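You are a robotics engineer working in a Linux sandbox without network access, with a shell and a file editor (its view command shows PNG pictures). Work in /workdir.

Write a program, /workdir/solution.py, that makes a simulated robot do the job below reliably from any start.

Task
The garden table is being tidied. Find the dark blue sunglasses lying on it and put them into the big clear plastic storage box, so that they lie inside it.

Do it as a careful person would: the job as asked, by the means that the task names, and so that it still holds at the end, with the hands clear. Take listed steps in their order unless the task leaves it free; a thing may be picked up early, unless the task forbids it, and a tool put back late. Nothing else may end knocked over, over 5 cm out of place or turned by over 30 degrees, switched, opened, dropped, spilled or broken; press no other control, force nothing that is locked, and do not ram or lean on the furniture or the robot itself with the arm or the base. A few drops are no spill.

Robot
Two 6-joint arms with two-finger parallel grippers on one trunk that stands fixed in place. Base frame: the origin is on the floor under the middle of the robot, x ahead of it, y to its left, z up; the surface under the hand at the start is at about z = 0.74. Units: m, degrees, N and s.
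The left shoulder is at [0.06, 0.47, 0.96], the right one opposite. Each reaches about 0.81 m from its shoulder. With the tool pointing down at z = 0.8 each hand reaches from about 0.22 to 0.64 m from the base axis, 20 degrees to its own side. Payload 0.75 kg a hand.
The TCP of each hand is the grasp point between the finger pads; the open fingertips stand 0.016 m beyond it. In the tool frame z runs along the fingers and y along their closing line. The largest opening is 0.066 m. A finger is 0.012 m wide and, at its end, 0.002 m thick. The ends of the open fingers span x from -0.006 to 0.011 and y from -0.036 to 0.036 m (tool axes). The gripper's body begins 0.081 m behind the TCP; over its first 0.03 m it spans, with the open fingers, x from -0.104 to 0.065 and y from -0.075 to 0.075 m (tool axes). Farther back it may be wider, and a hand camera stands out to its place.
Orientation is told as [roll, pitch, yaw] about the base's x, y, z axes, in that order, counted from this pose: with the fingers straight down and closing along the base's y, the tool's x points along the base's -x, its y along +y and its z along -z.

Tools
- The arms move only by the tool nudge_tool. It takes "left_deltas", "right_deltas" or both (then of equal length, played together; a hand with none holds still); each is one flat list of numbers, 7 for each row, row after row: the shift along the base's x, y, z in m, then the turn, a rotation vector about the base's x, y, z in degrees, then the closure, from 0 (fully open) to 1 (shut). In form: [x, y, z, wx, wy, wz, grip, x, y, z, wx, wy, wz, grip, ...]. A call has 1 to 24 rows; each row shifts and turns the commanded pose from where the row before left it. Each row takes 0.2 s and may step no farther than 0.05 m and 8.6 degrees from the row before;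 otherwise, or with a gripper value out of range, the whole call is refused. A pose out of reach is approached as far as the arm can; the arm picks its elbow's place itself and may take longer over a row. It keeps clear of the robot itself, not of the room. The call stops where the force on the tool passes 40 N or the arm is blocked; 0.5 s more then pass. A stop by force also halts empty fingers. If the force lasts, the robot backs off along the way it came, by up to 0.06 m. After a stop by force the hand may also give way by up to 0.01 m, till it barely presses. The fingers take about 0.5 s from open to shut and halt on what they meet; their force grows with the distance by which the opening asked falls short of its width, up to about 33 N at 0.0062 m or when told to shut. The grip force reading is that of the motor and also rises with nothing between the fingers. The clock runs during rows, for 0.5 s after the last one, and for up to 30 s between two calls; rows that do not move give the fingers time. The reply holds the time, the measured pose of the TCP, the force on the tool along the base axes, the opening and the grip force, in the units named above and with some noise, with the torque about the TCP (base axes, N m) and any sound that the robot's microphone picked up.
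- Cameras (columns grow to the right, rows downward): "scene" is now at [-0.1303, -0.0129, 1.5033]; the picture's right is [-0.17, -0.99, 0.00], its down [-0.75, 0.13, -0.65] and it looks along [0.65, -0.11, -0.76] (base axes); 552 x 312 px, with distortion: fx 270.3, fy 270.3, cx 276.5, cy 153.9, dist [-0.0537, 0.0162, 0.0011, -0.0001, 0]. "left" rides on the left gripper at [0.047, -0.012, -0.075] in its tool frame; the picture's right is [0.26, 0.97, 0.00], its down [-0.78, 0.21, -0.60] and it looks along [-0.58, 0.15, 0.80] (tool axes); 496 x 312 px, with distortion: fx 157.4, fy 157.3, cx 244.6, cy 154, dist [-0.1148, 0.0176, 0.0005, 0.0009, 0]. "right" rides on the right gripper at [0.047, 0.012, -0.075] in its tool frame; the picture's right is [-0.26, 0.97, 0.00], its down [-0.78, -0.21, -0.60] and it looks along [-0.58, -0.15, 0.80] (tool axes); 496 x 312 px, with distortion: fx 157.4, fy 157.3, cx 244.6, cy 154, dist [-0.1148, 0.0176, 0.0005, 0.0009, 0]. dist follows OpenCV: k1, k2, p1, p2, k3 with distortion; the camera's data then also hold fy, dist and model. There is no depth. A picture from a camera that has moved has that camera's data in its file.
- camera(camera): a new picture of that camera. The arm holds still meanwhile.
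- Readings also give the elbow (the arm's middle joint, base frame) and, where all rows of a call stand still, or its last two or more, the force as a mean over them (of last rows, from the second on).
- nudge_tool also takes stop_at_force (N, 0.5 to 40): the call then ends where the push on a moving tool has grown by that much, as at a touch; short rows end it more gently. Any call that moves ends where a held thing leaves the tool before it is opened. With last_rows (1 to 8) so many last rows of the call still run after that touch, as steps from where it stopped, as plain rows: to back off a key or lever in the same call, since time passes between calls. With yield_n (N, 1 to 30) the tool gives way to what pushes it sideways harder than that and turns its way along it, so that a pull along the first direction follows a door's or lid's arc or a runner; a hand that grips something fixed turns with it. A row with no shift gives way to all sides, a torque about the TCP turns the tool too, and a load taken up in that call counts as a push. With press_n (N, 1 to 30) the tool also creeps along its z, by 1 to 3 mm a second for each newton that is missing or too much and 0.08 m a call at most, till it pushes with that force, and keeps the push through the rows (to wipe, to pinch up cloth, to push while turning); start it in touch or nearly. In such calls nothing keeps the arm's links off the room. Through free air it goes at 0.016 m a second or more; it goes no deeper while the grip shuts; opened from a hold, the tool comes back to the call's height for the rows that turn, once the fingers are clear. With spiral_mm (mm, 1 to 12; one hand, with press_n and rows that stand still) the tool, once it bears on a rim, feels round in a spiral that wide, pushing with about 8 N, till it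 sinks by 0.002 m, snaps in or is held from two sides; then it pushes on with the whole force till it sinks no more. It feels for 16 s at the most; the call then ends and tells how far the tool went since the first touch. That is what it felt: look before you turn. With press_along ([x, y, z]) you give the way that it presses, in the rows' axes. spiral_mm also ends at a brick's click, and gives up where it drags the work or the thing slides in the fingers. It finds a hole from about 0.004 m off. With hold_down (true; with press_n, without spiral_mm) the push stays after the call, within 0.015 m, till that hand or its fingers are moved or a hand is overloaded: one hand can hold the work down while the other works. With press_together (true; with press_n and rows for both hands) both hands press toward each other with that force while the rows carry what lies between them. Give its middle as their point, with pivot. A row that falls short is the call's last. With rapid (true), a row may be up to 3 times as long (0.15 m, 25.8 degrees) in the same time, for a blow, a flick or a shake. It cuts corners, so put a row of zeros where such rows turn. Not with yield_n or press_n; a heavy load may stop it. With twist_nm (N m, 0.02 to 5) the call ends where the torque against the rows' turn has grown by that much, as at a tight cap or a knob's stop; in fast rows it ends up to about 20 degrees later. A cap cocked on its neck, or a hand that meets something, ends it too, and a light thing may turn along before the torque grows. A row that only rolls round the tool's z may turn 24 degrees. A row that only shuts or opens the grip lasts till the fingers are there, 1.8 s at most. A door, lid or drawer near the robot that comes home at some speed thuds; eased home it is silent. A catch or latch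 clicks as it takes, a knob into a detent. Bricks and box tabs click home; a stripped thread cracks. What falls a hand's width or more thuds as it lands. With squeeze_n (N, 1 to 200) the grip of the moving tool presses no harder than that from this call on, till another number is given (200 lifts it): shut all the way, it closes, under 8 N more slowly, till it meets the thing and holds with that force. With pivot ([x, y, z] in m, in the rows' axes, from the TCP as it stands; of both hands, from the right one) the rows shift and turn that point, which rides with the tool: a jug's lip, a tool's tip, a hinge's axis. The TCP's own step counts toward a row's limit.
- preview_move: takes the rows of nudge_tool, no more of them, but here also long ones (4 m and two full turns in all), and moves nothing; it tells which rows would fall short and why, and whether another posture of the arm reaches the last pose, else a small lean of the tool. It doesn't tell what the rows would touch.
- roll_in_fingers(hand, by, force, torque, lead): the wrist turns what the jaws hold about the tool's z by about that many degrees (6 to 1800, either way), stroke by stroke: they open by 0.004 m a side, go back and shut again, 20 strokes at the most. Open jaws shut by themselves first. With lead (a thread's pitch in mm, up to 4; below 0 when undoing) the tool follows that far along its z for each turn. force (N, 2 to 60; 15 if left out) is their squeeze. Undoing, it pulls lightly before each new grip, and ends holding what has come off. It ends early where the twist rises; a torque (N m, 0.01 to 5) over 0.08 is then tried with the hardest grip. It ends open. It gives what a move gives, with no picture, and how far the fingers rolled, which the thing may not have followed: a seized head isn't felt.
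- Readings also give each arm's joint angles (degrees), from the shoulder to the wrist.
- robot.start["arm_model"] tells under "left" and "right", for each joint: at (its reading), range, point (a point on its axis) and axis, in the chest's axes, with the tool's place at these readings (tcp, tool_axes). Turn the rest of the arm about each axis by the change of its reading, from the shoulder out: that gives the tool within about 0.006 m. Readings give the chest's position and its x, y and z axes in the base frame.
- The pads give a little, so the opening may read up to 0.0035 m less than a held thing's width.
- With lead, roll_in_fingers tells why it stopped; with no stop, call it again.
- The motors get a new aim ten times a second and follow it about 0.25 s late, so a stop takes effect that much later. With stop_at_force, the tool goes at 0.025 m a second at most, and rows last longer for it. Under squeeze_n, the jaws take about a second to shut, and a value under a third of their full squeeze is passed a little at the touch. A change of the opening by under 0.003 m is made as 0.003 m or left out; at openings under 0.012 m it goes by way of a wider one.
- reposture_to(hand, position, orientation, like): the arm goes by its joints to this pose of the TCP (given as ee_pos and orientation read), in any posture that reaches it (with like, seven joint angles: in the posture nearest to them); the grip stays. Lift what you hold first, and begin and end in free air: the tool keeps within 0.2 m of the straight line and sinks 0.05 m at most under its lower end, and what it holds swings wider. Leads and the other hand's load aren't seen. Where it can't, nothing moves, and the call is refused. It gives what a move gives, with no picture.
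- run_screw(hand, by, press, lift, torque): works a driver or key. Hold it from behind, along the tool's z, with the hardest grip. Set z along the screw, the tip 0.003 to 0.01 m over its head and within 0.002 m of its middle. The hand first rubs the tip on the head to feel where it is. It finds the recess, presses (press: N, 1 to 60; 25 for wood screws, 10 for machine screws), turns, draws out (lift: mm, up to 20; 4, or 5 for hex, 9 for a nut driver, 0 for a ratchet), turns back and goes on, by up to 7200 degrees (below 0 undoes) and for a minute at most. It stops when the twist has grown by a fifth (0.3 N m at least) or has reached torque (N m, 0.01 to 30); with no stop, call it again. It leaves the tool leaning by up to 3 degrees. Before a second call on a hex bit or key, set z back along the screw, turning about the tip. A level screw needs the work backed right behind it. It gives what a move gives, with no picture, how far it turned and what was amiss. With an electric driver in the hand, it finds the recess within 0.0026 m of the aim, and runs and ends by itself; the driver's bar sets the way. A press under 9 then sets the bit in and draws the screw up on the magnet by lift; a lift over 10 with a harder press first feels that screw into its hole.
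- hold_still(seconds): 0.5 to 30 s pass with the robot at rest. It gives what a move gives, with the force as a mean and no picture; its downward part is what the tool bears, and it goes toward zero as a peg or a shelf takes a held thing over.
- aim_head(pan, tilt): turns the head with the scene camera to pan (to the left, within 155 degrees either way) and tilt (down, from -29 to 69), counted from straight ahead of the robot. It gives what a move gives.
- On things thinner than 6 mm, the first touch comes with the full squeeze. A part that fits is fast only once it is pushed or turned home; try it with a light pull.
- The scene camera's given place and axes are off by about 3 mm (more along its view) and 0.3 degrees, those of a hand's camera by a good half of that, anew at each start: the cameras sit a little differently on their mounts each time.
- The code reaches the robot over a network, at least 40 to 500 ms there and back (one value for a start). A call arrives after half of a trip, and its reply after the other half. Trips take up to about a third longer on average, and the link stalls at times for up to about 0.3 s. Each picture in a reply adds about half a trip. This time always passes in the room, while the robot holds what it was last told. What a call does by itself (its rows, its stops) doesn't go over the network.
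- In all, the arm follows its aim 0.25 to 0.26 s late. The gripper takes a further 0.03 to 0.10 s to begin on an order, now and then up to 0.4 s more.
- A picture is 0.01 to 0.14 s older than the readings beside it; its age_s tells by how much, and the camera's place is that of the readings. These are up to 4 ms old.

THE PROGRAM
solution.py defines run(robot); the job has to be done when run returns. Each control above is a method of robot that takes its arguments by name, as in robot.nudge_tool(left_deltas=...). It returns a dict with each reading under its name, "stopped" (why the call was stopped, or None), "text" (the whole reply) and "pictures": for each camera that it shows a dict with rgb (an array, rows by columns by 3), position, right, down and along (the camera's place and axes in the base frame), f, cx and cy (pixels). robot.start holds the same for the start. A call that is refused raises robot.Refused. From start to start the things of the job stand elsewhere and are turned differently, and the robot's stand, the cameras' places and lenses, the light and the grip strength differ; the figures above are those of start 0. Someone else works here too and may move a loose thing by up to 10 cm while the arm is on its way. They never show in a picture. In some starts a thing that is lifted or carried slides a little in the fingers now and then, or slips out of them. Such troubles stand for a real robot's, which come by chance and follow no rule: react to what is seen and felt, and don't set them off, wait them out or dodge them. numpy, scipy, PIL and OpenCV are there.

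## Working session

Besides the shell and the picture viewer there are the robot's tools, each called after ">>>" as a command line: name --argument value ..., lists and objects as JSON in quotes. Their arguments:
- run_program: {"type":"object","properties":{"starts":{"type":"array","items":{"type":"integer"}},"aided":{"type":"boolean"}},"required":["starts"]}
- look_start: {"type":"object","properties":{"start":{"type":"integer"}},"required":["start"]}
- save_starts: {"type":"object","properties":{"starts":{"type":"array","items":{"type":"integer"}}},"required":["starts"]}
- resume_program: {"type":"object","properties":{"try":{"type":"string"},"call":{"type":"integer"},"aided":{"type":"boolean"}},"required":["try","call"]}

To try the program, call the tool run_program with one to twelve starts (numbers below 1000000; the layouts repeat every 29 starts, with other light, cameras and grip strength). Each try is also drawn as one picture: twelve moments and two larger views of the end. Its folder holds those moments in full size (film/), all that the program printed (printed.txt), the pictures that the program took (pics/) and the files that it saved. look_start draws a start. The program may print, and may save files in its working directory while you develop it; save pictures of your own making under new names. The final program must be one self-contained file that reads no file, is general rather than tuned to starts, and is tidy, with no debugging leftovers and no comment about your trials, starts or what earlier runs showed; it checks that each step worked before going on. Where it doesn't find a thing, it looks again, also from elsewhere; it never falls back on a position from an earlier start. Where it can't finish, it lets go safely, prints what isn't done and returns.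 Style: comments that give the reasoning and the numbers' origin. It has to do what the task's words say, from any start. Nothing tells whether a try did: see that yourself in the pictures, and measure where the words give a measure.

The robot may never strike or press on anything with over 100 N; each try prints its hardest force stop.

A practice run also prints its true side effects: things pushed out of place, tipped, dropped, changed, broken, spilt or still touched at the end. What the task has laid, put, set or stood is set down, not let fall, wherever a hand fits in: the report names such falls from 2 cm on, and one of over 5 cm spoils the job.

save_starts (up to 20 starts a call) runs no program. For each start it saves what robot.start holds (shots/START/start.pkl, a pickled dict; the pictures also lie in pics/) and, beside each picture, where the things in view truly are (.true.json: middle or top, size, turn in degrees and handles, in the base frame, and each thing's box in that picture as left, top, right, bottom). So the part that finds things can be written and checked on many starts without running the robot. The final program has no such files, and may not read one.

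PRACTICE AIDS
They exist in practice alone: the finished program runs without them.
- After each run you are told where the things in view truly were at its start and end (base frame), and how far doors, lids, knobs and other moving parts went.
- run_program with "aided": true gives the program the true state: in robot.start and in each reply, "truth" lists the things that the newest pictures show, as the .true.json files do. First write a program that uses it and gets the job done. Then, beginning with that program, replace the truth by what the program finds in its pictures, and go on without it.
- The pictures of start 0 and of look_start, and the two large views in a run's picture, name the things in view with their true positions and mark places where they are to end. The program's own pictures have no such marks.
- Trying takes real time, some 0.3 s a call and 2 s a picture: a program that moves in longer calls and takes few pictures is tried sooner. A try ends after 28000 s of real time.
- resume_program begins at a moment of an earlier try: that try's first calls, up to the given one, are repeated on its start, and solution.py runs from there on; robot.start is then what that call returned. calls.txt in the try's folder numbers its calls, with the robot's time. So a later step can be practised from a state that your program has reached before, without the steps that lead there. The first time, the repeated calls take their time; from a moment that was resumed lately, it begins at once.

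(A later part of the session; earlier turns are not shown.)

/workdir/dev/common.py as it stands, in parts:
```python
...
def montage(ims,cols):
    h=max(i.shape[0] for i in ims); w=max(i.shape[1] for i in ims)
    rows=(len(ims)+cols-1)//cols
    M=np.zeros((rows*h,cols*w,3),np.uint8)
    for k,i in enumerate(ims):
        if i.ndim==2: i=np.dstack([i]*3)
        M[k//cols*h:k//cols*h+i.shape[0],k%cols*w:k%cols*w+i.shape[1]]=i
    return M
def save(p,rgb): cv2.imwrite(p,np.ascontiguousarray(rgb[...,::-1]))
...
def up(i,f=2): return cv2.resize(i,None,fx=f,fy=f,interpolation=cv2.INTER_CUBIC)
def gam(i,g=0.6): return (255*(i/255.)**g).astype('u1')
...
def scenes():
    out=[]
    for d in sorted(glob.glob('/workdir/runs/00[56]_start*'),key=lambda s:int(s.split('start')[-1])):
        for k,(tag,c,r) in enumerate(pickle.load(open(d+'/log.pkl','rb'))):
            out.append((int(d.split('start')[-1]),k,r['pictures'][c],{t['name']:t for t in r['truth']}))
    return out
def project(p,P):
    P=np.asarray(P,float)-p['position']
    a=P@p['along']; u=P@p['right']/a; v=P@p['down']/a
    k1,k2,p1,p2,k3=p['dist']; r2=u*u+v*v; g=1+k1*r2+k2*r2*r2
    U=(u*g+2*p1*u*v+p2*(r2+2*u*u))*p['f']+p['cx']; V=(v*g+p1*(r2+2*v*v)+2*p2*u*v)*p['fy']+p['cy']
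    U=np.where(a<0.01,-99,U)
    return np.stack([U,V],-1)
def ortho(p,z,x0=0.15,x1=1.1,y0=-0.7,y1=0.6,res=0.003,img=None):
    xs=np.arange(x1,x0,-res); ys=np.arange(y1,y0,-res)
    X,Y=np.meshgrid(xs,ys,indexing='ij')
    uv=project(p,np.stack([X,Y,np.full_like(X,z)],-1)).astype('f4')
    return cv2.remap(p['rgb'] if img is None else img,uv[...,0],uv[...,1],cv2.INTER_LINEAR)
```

View /workdir/view/a.png

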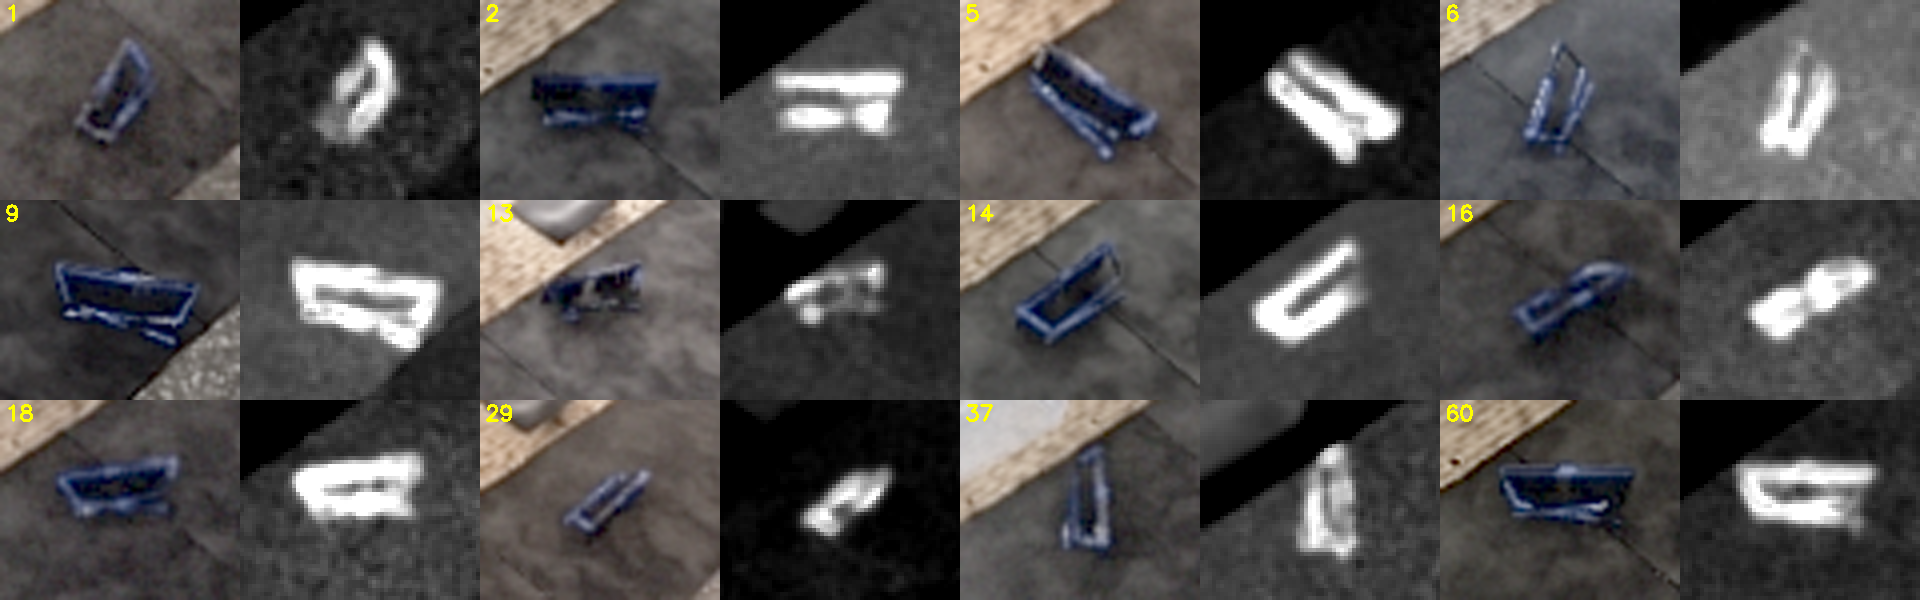

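View /workdir/view/b.png

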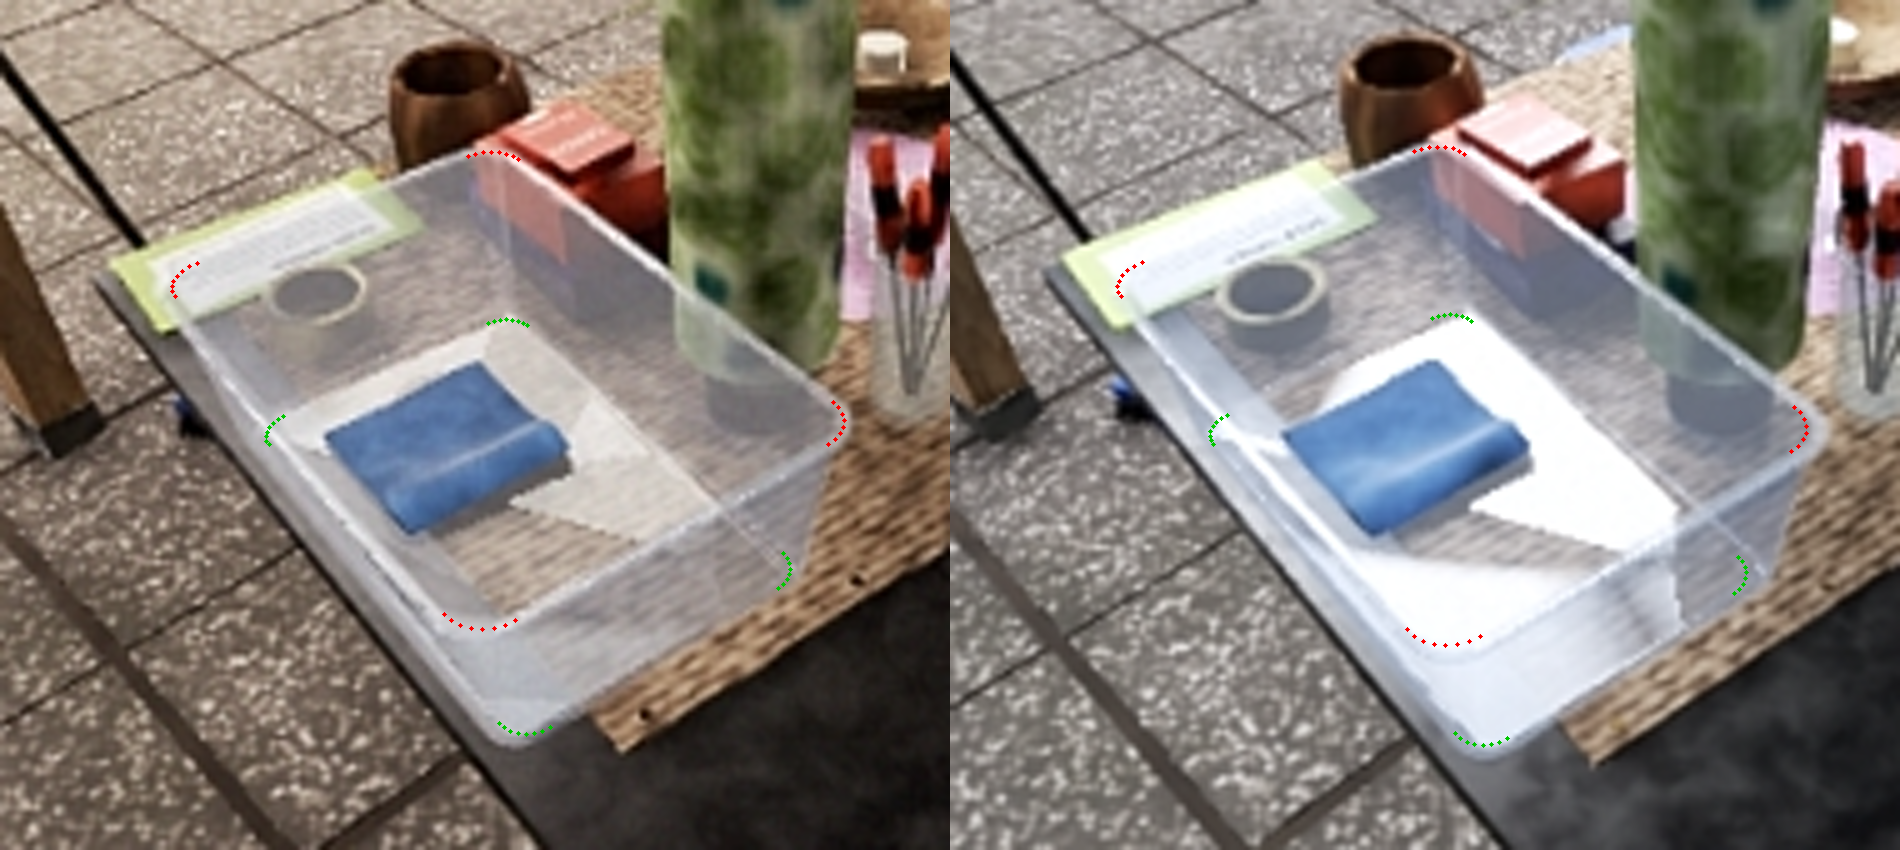

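```bash
cd /workdir/dev; cat > vis1.py <<'E'
from common import *
import time
from scipy import ndimage as ndi
from scipy.optimize import minimize
TABLE_Z=0.74; RIM_Z=0.896; FLOOR_Z=0.746
RIM=np.array([.23,.15]); FOOT=np.array([.213,.133])
def sample(img,uv):
    return ndi.map_coordinates(img,[uv[...,1],uv[...,0]],order=1,cval=np.nan,mode='constant')
def box_score(p,img,C,d,n):
    C=np.atleast_2d(C); t=np.radians(C[:,2]); A=np.stack([np.cos(t),np.sin(t)],-1); B=A[:,::-1]*[-1,1]
    s=np.linspace(-.85,.85,n)[None,:,None]
    out=[]
    for N,T,i in ((A,B,0),(-A,B,0),(B,A,1),(-B,A,1)):
        slope=(RIM[i]-FOOT[i])/(RIM_Z-FLOOR_Z)
        vis=((p['position'][:2]-C[:,:2])*N).sum(1)>RIM[i]+slope*(p['position'][2]-RIM_Z)
        half=np.where(vis[:,None],FOOT,RIM); z=np.where(vis,FLOOR_Z,RIM_Z); upz=np.where(vis,-1,1)
        xy=(C[:,:2]+N*half[:,i,None])[:,None]+s*(T*half[:,1-i,None])[:,None]
        P=np.concatenate([xy,np.broadcast_to(z[:,None,None],xy.shape[:2]+(1,))],-1)
        o=d*np.c_[N,upz][:,None]
        v=np.tanh((sample(img,project(p,P-o))-sample(img,project(p,P+o)))/0.3)
        out.append(np.nan_to_num(v).mean(1))
    out=np.array(out)
    return 0.75*out.mean(0)+0.25*out.min(0)
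def find_box(p):
    b=p['rgb'][...,2].astype('f4')
    L=lambda s: np.log(cv2.GaussianBlur(b,(0,0),s)+60)
    C=np.stack(np.meshgrid(np.arange(.3,1.0,.025),np.arange(-.6,.7,.025),np.arange(0,180,7.5)),-1).reshape(-1,3)
    sc=box_score(p,L(2),C,0.02,7)
    res=[]
    for i in np.argsort(-sc)[:6]:
        c=C[i]
        for sg,d in ((1.5,0.012),(0.8,0.005)):
            img=L(sg)
            r=minimize(lambda c:-box_score(p,img,c,d,24)[0],c,method='Nelder-Mead',options=dict(initial_simplex=c+np.vstack([np.zeros(3),np.diag([d,d,d*250])]),xatol=5e-4,fatol=1e-3))
            c=r.x
        res.append((-r.fun,c))
    res.sort(key=lambda r:-r[0])
    far=np.linalg.norm(C[:,:2]-res[0][1][:2],axis=1)>0.12
    return res[0],sc.max(),sc[far].max()
if __name__=='__main__':
    E=[]
    for s,k,p,tr in scenes():
        if k==1: continue
        t=time.time(); (sc,c),c1,c2=find_box(p); b=tr['clear storage box']
        e=np.r_[(c[:2]-b['centre'][:2])*1000,c[2]-39]; E.append(e)
        print(s,k,round(sc,2),round(c1,2),round(c2,2),e.round(1),round(time.time()-t,1),end=' | ' if k==0 else '\n')
    print(np.mean(E,0),np.std(E,0))
E
python3 vis1.py
cat > m4.py <<'E'
from common import *
ims=[]
for s,k,p,tr in scenes():
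    if k or s not in (1,4,8,11,13,16,29,44): continue
    g=np.log(p['rgb'].astype('f4').mean(2)+20)
    hp=np.abs(cv2.GaussianBlur(g,(0,0),0.7)-cv2.GaussianBlur(g,(0,0),2.0))
    t=cv2.medianBlur(np.clip(cv2.blur(hp,(3,3))*4000,0,255).astype('u1'),5)
    ims+=[ortho(p,0.74,x1=0.9,y1=0.4,y0=-0.65,img=gam(p['rgb'])),ortho(p,0.74,x1=0.9,y1=0.4,y0=-0.65,img=t)]
save('../view/a.png',montage(ims,4))
E
python3 m4.py
```

```text
1 0 0.59 0.77 0.54 [15.9  1.7 -1.4] 0.9 | 1 2 0.65 0.79 0.53 [13.8  0.8 -1.1] 0.9
2 0 0.52 0.73 0.63 [10.7  3.3 -0.9] 0.9 | 2 2 0.56 0.77 0.6 [13.5  6.1 -1.6] 0.8
3 0 0.48 0.72 0.55 [14.9 -5.9 -1.1] 0.9 | 3 2 0.51 0.75 0.55 [12.7 -7.1 -1.4] 0.9
4 0 0.52 0.74 0.56 [20.4 -0.8 -1.4] 0.9 | 4 2 0.57 0.8 0.56 [21.3 -3.2 -2. ] 1.0
5 0 0.54 0.77 0.52 [ 9.9  0.5 -0.3] 0.8 | 5 2 0.56 0.8 0.58 [10.2 -0.4 -0.6] 0.8
6 0 0.58 0.75 0.49 [ 8.2  0.  -0.4] 0.8 | 6 2 0.64 0.78 0.46 [ 4.1 -1.6  0.1] 0.8
7 0 0.5 0.76 0.62 [ 9.4 -0.1 -1.3] 0.9 | 7 2 0.53 0.8 0.59 [12.3  1.4 -1.5] 0.9
8 0 0.47 0.66 0.66 [18.8 -1.4 -0.8] 0.8 | 8 2 0.49 0.72 0.63 [21.6  3.3 -0.6] 0.8
9 0 0.58 0.78 0.56 [ 2.6 -0.3  0. ] 0.7 | 9 2 0.59 0.8 0.6 [ 2.2  0.2 -0.1] 0.8
10 0 0.61 0.77 0.56 [11.3  9.4 -0.2] 0.8 | 10 2 0.65 0.83 0.51 [ 9.7  4.8 -1.6] 0.9
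11 0 0.43 0.68 0.61 [17.  -1.5 -0.7] 0.8 | 11 2 0.45 0.77 0.56 [23.3  1.7 -0.6] 0.8
12 0 0.44 0.69 0.58 [13.3 -5.5 -1. ] 0.9 | 12 2 0.48 0.72 0.55 [14.  -6.  -1.1] 0.8
13 0 0.44 0.62 0.62 [20.1 -0.1 -0.6] 0.9 | 13 2 0.46 0.72 0.58 [20.  -2.5 -0.7] 0.9
14 0 0.5 0.66 0.65 [20.5  2.6 -1. ] 1.0 | 14 2 0.54 0.73 0.65 [22.4  2.9 -1.1] 0.9
15 0 0.44 0.64 0.64 [18.5 -1.5 -0.8] 0.9 | 15 2 0.47 0.66 0.62 [19.3 -0.5 -0.7] 0.9
16 0 0.58 0.83 0.54 [24.  -4.1 -1.6] 1.0 | 16 2 0.64 0.86 0.57 [17.6 -6.8 -1.3] 1.0
17 0 0.51 0.73 0.56 [13.5  8.2 -1.3] 0.9 | 17 2 0.53 0.77 0.63 [18.4  7.  -1.5] 0.9
18 0 0.61 0.84 0.56 [19.2 -1.1 -0.3] 0.9 | 18 2 0.65 0.85 0.56 [17.1 -4.1 -0.5] 0.9
19 0 0.51 0.72 0.56 [13.2  4.5 -0.4] 0.9 | 19 2 0.54 0.75 0.56 [19.3  1.5 -1.6] 0.9
29 0 0.52 0.77 0.57 [10.9  1.5 -0.8] 0.8 | 29 2 0.51 0.8 0.6 [16.   1.4 -1.3] 0.9
37 0 0.69 0.87 0.56 [ 5.7 -0.3 -0.7] 0.8 | 37 2 0.74 0.88 0.6 [ 1.5 -1.1 -0.2] 1.0
44 0 0.52 0.76 0.61 [ 9.6 -8.2 -0.8] 0.9 | 44 2 0.55 0.74 0.61 [ 8.7 -6.9 -1.2] 0.9
47 0 0.45 0.68 0.63 [26.9  3.9 -0.5] 0.9 | 47 2 0.52 0.76 0.6 [26.2  3.7 -1. ] 1.0
60 0 0.54 0.81 0.57 [13.6 -5.7 -0.3] 0.8 | 60 2 0.62 0.83 0.56 [14.4 -6.  -2. ] 1.0
[14.74250063 -0.25464067 -0.91277376] [6.09221164 4.10027171 0.5104792 ]
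```

View /workdir/view/a.png

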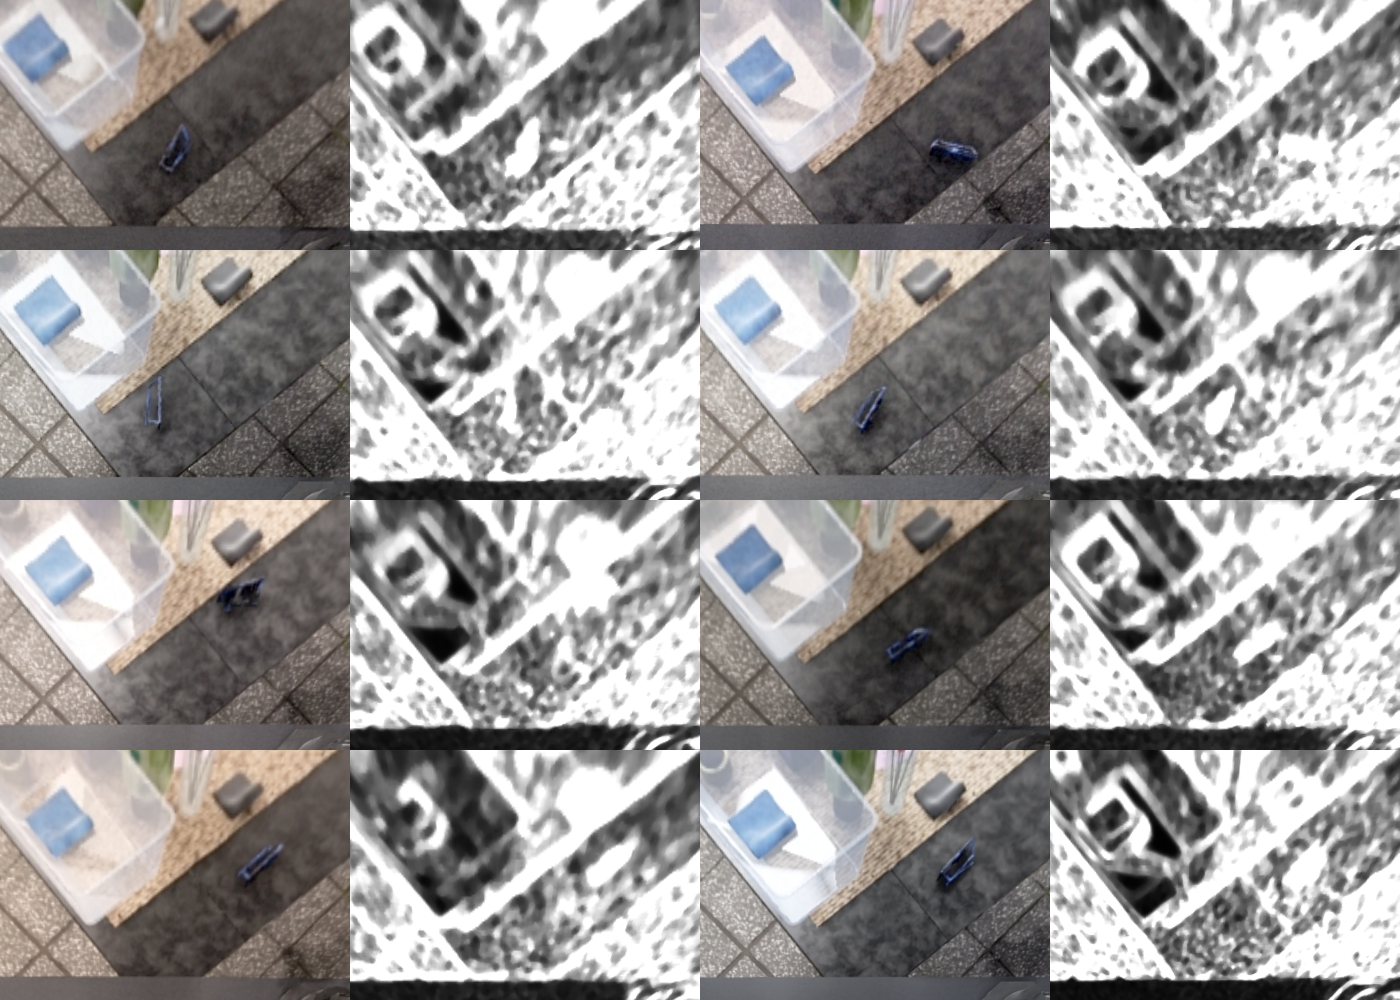

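```bash
cd /workdir/dev; cat > m4.py <<'E'
from common import *
from vis1 import *
ims=[]
S=scenes()
for s,k,p,tr in S:
    if k or s not in (1,8,13,29): continue
    rgb=p['rgb'].astype('f4'); g=cv2.GaussianBlur(rgb,(0,0),1.0)
    f1=np.log((g[...,2]+10)/(g[...,0]+10)); f1=np.clip((f1-np.median(f1))*700+128,0,255).astype('u1')
    f2=np.clip((g[...,2]-0.7*g[...,0])*3,0,255).astype('u1')
    f3=cv2.blur(cv2.dilate(p['rgb'][...,0],np.ones((3,3))),(3,3)); f3=np.clip(f3*2.,0,255).astype('u1')
    ims+=[f[20:260,120:480] for f in (p['rgb'],f1,f2,f3)]
save('../view/a.png',up(montage(ims,4),1.3))
# mean profiles across each edge (outward offset in mm), rim and foot
offs=np.arange(-24,25,4)/1000
print('offs',(offs*1000).astype(int))
for name,half,z in (('rim',RIM,RIM_Z),('foot',FOOT,FLOOR_Z)):
  for j,(nm,ang,i) in enumerate((('far',39,0),('near',219,0),('left',129,1),('right',309,1))):
    N=np.array([np.cos(np.radians(ang)),np.sin(np.radians(ang))]); T=N[::-1]*[-1,1]
    acc=[]
    for s,k,p,tr in S:
        if k: continue
        c=np.array(tr['clear storage box']['centre'][:2])
        xy=c+(half[i]+offs)[:,None,None]*N+np.linspace(-.8,.8,30)[None,:,None]*half[1-i]*T
        P=np.concatenate([xy,np.full(xy.shape[:2]+(1,),z)],-1)
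        acc.append(sample(p['rgb'][...,2].astype('f4'),project(p,P)).mean(1))
    print(name,nm,np.mean(acc,0).round().astype(int))
E
python3 m4.py
```

```text
offs [-24 -20 -16 -12  -8  -4   0   4   8  12  16  20  24]
rim far [194 195 195 195 196 198 201 205 206 202 194 185 176]
rim near [181 181 182 183 187 195 200 193 180 168 164 163 162]
rim left [180 184 190 194 196 201 210 211 199 185 176 166 158]
rim right [129 129 129 131 138 153 171 178 159 122  85  64  60]
foot far [217 216 213 209 203 196 189 184 179 174 170 167 165]
foot near [186 185 178 166 148 130 114 104 102 103 101 100  99]
foot left [216 210 203 200 192 180 167 155 142 115  84  80  93]
foot right [209 209 208 206 200 193 184 173 164 159 156 155 155]
```

View /workdir/view/a.png

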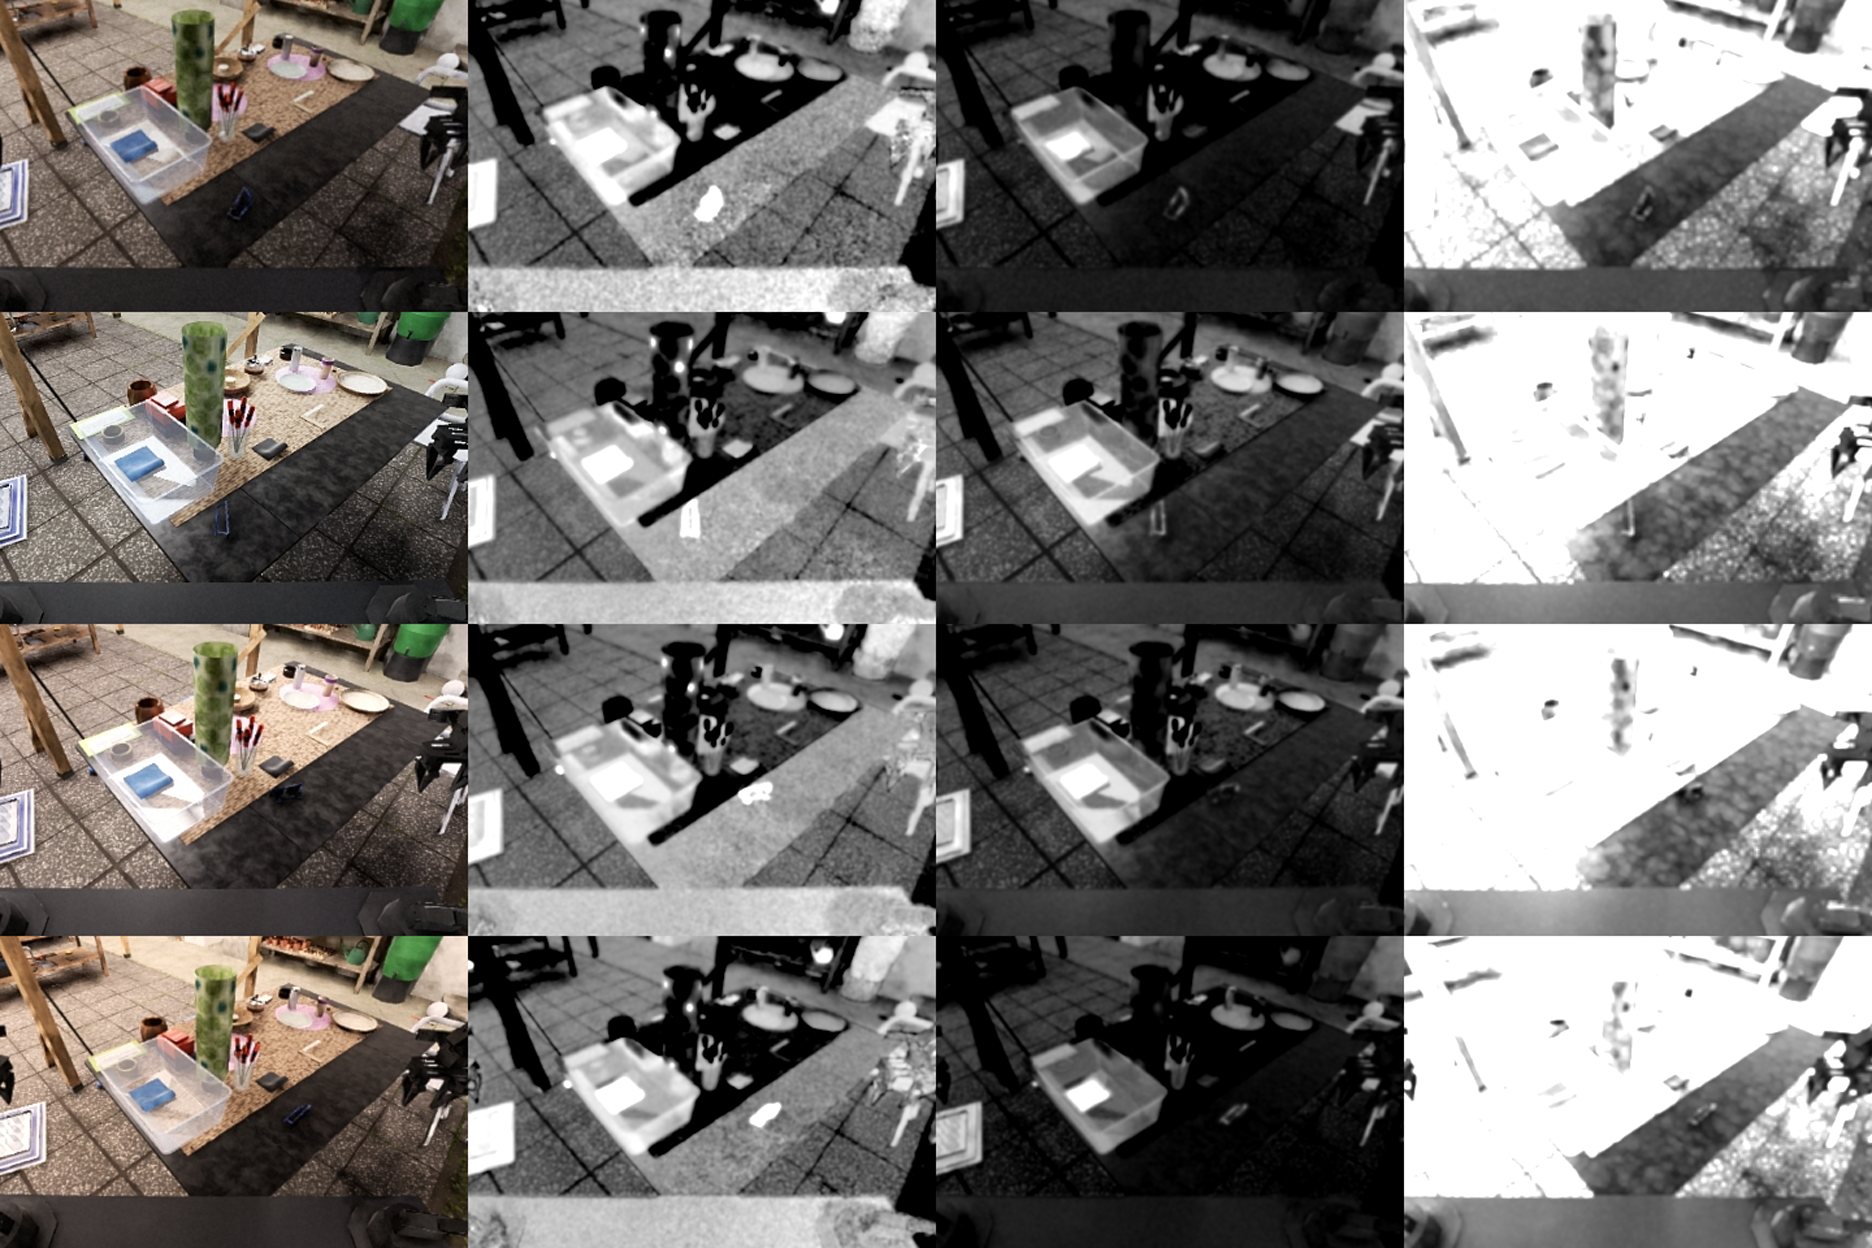

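```bash
cd /workdir/dev; cat > vis2.py <<'E'
from common import *
import time,sys
from scipy import ndimage as ndi
from scipy.optimize import minimize
TABLE_Z=0.74; RIM_Z=0.896; FLOOR_Z=0.746
RIM=np.array([.238,.16]); FOOT=np.array([.205,.125])
def sample(img,uv):
    return ndi.map_coordinates(img,[uv[...,1],uv[...,0]],order=1,cval=np.nan,mode='constant')
def box_score(p,img,C,d,n):
    C=np.atleast_2d(C); t=np.radians(C[:,2]); A=np.stack([np.cos(t),np.sin(t)],-1); B=A[:,::-1]*[-1,1]
    s=np.linspace(-.85,.85,n)[None,:,None]
    out=[]
    for N,T,i in ((A,B,0),(-A,B,0),(B,A,1),(-B,A,1)):
        slope=(RIM[i]-FOOT[i])/(RIM_Z-FLOOR_Z)
        vis=((p['position'][:2]-C[:,:2])*N).sum(1)>RIM[i]+slope*(p['position'][2]-RIM_Z)
        half=np.where(vis[:,None],FOOT,RIM); z=np.where(vis,FLOOR_Z,RIM_Z); upz=np.where(vis,-1,1)
        xy=(C[:,:2]+N*half[:,i,None])[:,None]+s*(T*half[:,1-i,None])[:,None]
        P=np.concatenate([xy,np.broadcast_to(z[:,None,None],xy.shape[:2]+(1,))],-1)
        o=d*np.c_[N,upz][:,None]
        v=np.tanh((sample(img,project(p,P-o))-sample(img,project(p,P+o)))/0.3)
        out.append(np.nan_to_num(v).mean(1))
    out=np.array(out)
    return 0.75*out.mean(0)+0.25*out.min(0)
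def milk(p):
    rgb=p['rgb'].astype('f4'); r,b=rgb[...,0],rgb[...,2]
    m=np.maximum(b/np.median((b+10)/(r+10))-0.75*r,0)
    return np.minimum(m/np.percentile(m,98),1.0)
def find_box(p):
    m=milk(p)
    L=lambda s: cv2.GaussianBlur(m,(0,0),s)
    C=np.stack(np.meshgrid(np.arange(.3,1.0,.025),np.arange(-.6,.7,.025),np.arange(0,180,7.5)),-1).reshape(-1,3)
    sc=box_score(p,L(2),C,0.02,7)
    res=[]
    for i in np.argsort(-sc)[:3]:
        c=C[i]
        for sg,d in ((1.5,0.012),(0.8,0.005)):
            img=L(sg)
            r=minimize(lambda c:-box_score(p,img,c,d,24)[0],c,method='Nelder-Mead',options=dict(initial_simplex=c+np.vstack([np.zeros(3),np.diag([d,d,d*250])]),xatol=5e-4,fatol=1e-3))
            c=r.x
        res.append((-r.fun,c))
    res.sort(key=lambda r:-r[0])
    far=np.linalg.norm(C[:,:2]-res[0][1][:2],axis=1)>0.12
    return res[0],sc.max(),sc[far].max()
if __name__=='__main__':
    E=[];SC=[]
    for s,k,p,tr in scenes():
        if k==1: continue
        t=time.time(); (sc,c),c1,c2=find_box(p); b=tr['clear storage box']
        e=np.r_[(c[:2]-b['centre'][:2])*1000,c[2]-39]; E.append(e); SC.append((sc,c1,c2,c1-c2))
    print('mean',np.mean(E,0),'std',np.std(E,0),'max',np.abs(E).max(0)); print(np.min(SC,0),np.max(SC,0))
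E
python3 vis2.py
cat > m5.py <<'E'
from common import *
from vis2 import *
ims=[]
for s,k,p,tr in scenes():
    if k: continue
    rgb=cv2.GaussianBlur(p['rgb'].astype('f4'),(0,0),1.0)
    cool=np.log((rgb[...,2]+10)/(rgb[...,0]+10)); cool-=np.median(cool)
    o=lambda im: ortho(p,.74,x0=.24,x1=.9,y0=-.8,y1=.4,res=.005,img=im)
    c=ndi.median_filter(o(cool),5); g=ndi.median_filter(o(rgb[...,1]),5)
    dark=g<np.percentile(g,12)
    ref=np.percentile(c[g<np.percentile(g,30)],70); gr=np.median(g[(c>ref-0.02)&(g<np.percentile(g,30))])
    m=(c>ref-0.035)&(g<2.5*gr+10)
    m=ndi.binary_opening(m,np.ones((5,5)))
    lab,n=ndi.label(m); m=lab==1+np.argmax(ndi.sum(m,lab,range(1,n+1)))
    im=gam(o(p['rgb'])); im[m^ndi.binary_erosion(m)]=(255,0,0)
    cv2.putText(im,'%d %.2f %d'%(s,ref,gr),(5,125),0,0.45,(255,255,0),1)
    ims.append(up(im,1.5))
save('../view/a.png',montage(ims,5))
E
python3 m5.py
```

```text
mean [ 1.32435144  4.45421766 -0.56417769] std [5.53905818 4.20665129 0.47326651] max [12.80606536 14.48244538  1.76827646]
[0.50597787 0.74503684 0.45954543 0.24810168] [0.87336689 0.94717193 0.57479596 0.44645765]
```

View /workdir/view/a.png

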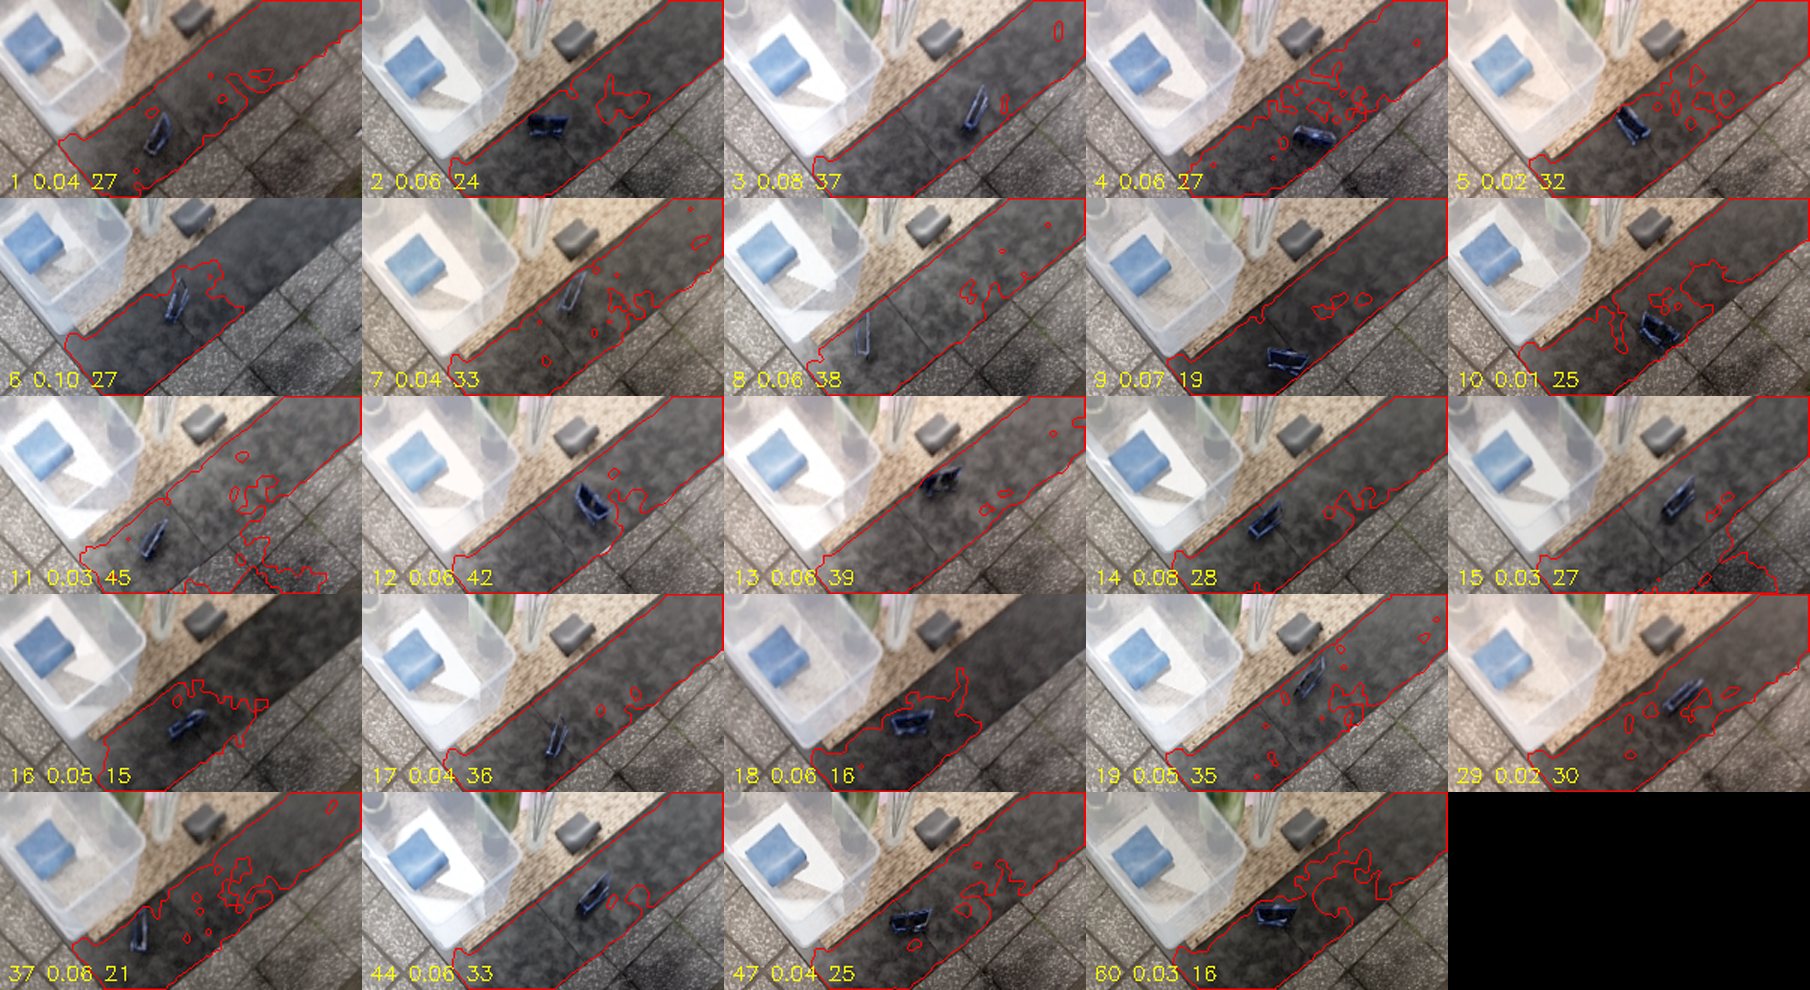

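```bash
cd /workdir/dev; cat > m5.py <<'E'
from common import *
from vis2 import *
ims=[]
xs=np.arange(.9,.24,-.005); ys=np.arange(.4,-.8,-.005); X,Y=np.meshgrid(xs,ys,indexing='ij')
for s,k,p,tr in scenes():
    if k: continue
    raw=p['rgb'].astype('f4')
    rgb=cv2.GaussianBlur(raw,(0,0),1.0)
    cool=np.log((rgb[...,2]+10)/(rgb[...,0]+10)); cool-=np.median(cool)
    grey=raw.mean(2)
    hp=np.abs(cv2.GaussianBlur(grey,(0,0),0.5)-cv2.GaussianBlur(grey,(0,0),1.5))
    tex=np.log(cv2.GaussianBlur(hp,(0,0),1.2))
    o=lambda im: ortho(p,.74,x0=.24,x1=.9,y0=-.8,y1=.4,res=.005,img=im)
    c=o(cool); g=np.log(o(rgb[...,1])+10); t=o(tex)
    off=tr['clear storage box']['centre'][0]-.609
    u=((X-off-.095)+(Y-off+.095))/1.414; v=((X-off-.095)-(Y-off+.095))/1.414
    tab=(u>.02)&(u<.22)&(v>.02)&(v<.7); fl=(u<-.02)&(u>-.2)&(v<.7)
    f=ndi.median_filter(t-10*np.minimum(c,0.1)+0.7*g,7)
    lo=np.percentile(f,12)
    #print(s,*[ '%s %.2f %.2f(%.2f) |'%(n,np.median(a[tab]),np.median(a[fl]),a[fl].std()) for n,a in (('c',c),('g',g),('t',t))],'f',(np.percentile(f[tab],[50,95])-lo).round(2),(np.percentile(f[fl],[0.5,5,50])-lo).round(2))
    print(s,(np.percentile(f[tab],[50,90])-lo).round(2),(np.percentile(f[fl],[0.5,5,50])-lo).round(2),end=' | ')
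    m=(f<lo+0.9)&(ndi.median_filter(g,7)<np.percentile(g,12)+0.9)
    m=ndi.binary_opening(np.pad(m,6,'edge'),np.ones((5,5)))[6:-6,6:-6]
    lab,n=ndi.label(m); m=lab==1+np.argmax(ndi.sum(m,lab,range(1,n+1)))
    im=gam(o(p['rgb'])); im[m^ndi.binary_erosion(m)]=(255,0,0)
    cv2.putText(im,'%d'%(s),(5,125),0,0.45,(255,255,0),1)
    ims.append(up(im,1.5))
save('../view/a.png',montage(ims,5))
E
python3 m5.py
```

```text
1 [-0.02  0.39] [0.77 1.62 2.11] | 2 [-0.08  0.45] [0.51 1.25 2.42] | 3 [-0.06  0.66] [0.07 1.45 2.3 ] | 4 [-0.04  0.51] [0.3  0.76 1.94] | 5 [-0.07  0.44] [0.54 1.69 2.55] | 6 [-0.03  0.6 ] [0.49 2.16 2.9 ] | 7 [-0.02  0.5 ] [0.25 1.13 2.18] | 8 [0.03 0.53] [0.06 0.79 1.55] | 9 [-0.19  0.45] [0.45 2.64 3.21] | 10 [0.01 0.42] [0.61 1.79 2.51] | 11 [0.13 0.63] [0.09 0.46 1.12] | 12 [-0.07  0.62] [0.38 1.69 2.29] | 13 [-0.04  0.58] [0.76 1.5  2.12] | 14 [-0.02  0.53] [0.38 2.09 2.61] | 15 [0.04 0.69] [-0.09  0.18  0.99] | 16 [-0.14  0.76] [0.54 1.03 2.13] | 17 [-0.03  0.46] [1.34 2.04 2.67] | 18 [-0.12  0.38] [1.53 1.76 2.57] | 19 [-0.11  0.34] [0.52 1.96 2.82] | 29 [-0.03  0.47] [0.5  1.87 2.54] | 37 [-0.03  0.43] [0.52 2.39 2.95] | 44 [-0.01  0.62] [-0.12  0.65  1.89] | 47 [-0.12  0.45] [0.69 1.61 2.5 ] | 60 [-0.09  0.47] [0.31 2.33 3.  ] | 
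```

View /workdir/view/a.png

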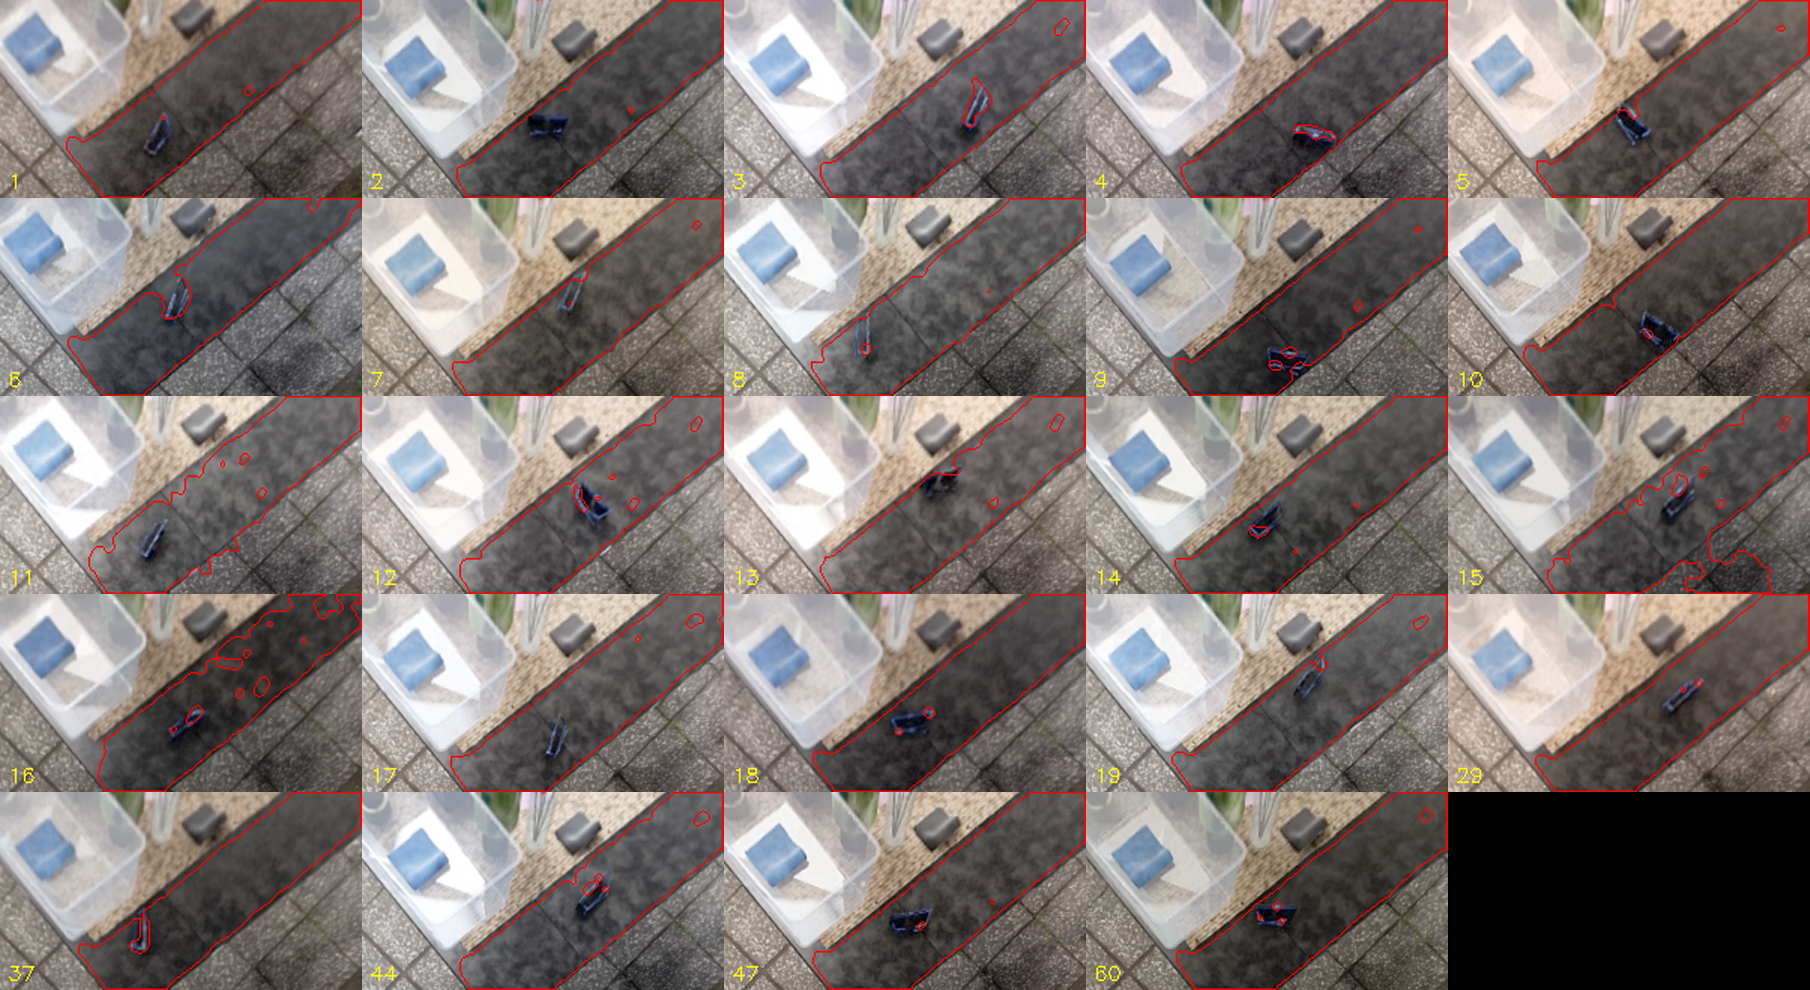

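```bash
cd /workdir/dev; cat > m6.py <<'E'
from common import *
from vis2 import *
import itertools
xs=np.arange(.9,.24,-.005); ys=np.arange(.4,-.8,-.005); X,Y=np.meshgrid(xs,ys,indexing='ij')
D=[]
for s,k,p,tr in scenes():
    if k==1: continue
    raw=p['rgb'].astype('f4')
    rgb=cv2.GaussianBlur(raw,(0,0),1.0)
    cool=np.log((rgb[...,2]+10)/(rgb[...,0]+10)); cool-=np.median(cool)
    grey=raw.mean(2)
    hp=np.abs(cv2.GaussianBlur(grey,(0,0),0.5)-cv2.GaussianBlur(grey,(0,0),1.5))
    tex=np.log(cv2.GaussianBlur(hp,(0,0),1.2))
    o=lambda im: ortho(p,.74,x0=.24,x1=.9,y0=-.8,y1=.4,res=.005,img=im)
    c=o(cool); g=np.log(o(rgb[...,1])+10); t=o(tex)
    off=tr['clear storage box']['centre'][0]-.609
    u=((X-off-.095)+(Y-off+.095))/1.414; v=((X-off-.095)-(Y-off+.095))/1.414
    far=np.hypot(X-tr['sunglasses']['centre'][0],Y-tr['sunglasses']['centre'][1])>.09
    tab=(u>.02)&(u<.22)&(v>.03)&(v<.7)&far; fl=((u<-.02)|(v<-.02))&(v<.7)&(g<np.percentile(g,12)+1.0)
    D.append((s,c,g,t,tab,fl))
for wc,wg in itertools.product((0,3,5,8),(-0.7,-0.3,0,0.4)):
    R=[]
    for s,c,g,t,tab,fl in D:
        f=cv2.medianBlur(cv2.medianBlur((t-wc*np.minimum(c,0.1)+wg*g).astype('f4'),5),5)
        dark=g<np.percentile(g,12)+1.0
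        lo=np.percentile(f[dark],30)
        R.append((np.percentile(f[tab],95)-lo,np.percentile(f[fl],5)-lo))
    R=np.array(R); print(wc,wg,'table95 max %.2f  floor5 min %.2f  min gap %.2f mean gap %.2f'%(R[:,0].max(),R[:,1].min(),(R[:,1]-R[:,0]).min(),(R[:,1]-R[:,0]).mean()))
E
python3 m6.py
```

```text
0 -0.7 table95 max 0.59  floor5 min 0.31  min gap -0.10 mean gap 0.24
0 -0.3 table95 max 0.52  floor5 min 0.22  min gap -0.20 mean gap 0.35
0 0 table95 max 0.48  floor5 min 0.10  min gap -0.38 mean gap 0.37
0 0.4 table95 max 0.54  floor5 min -0.13  min gap -0.67 mean gap 0.32
3 -0.7 table95 max 0.59  floor5 min 0.40  min gap -0.01 mean gap 0.45
3 -0.3 table95 max 0.53  floor5 min 0.28  min gap -0.18 mean gap 0.55
3 0 table95 max 0.50  floor5 min 0.12  min gap -0.37 mean gap 0.57
3 0.4 table95 max 0.54  floor5 min -0.13  min gap -0.67 mean gap 0.52
5 -0.7 table95 max 0.59  floor5 min 0.45  min gap 0.01 mean gap 0.57
5 -0.3 table95 max 0.54  floor5 min 0.31  min gap -0.16 mean gap 0.67
5 0 table95 max 0.51  floor5 min 0.14  min gap -0.34 mean gap 0.68
5 0.4 table95 max 0.55  floor5 min -0.12  min gap -0.67 mean gap 0.64
8 -0.7 table95 max 0.61  floor5 min 0.48  min gap 0.01 mean gap 0.72
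8 -0.3 table95 max 0.57  floor5 min 0.31  min gap -0.17 mean gap 0.81
8 0 table95 max 0.58  floor5 min 0.15  min gap -0.36 mean gap 0.83
8 0.4 table95 max 0.60  floor5 min -0.09  min gap -0.67 mean gap 0.80
```

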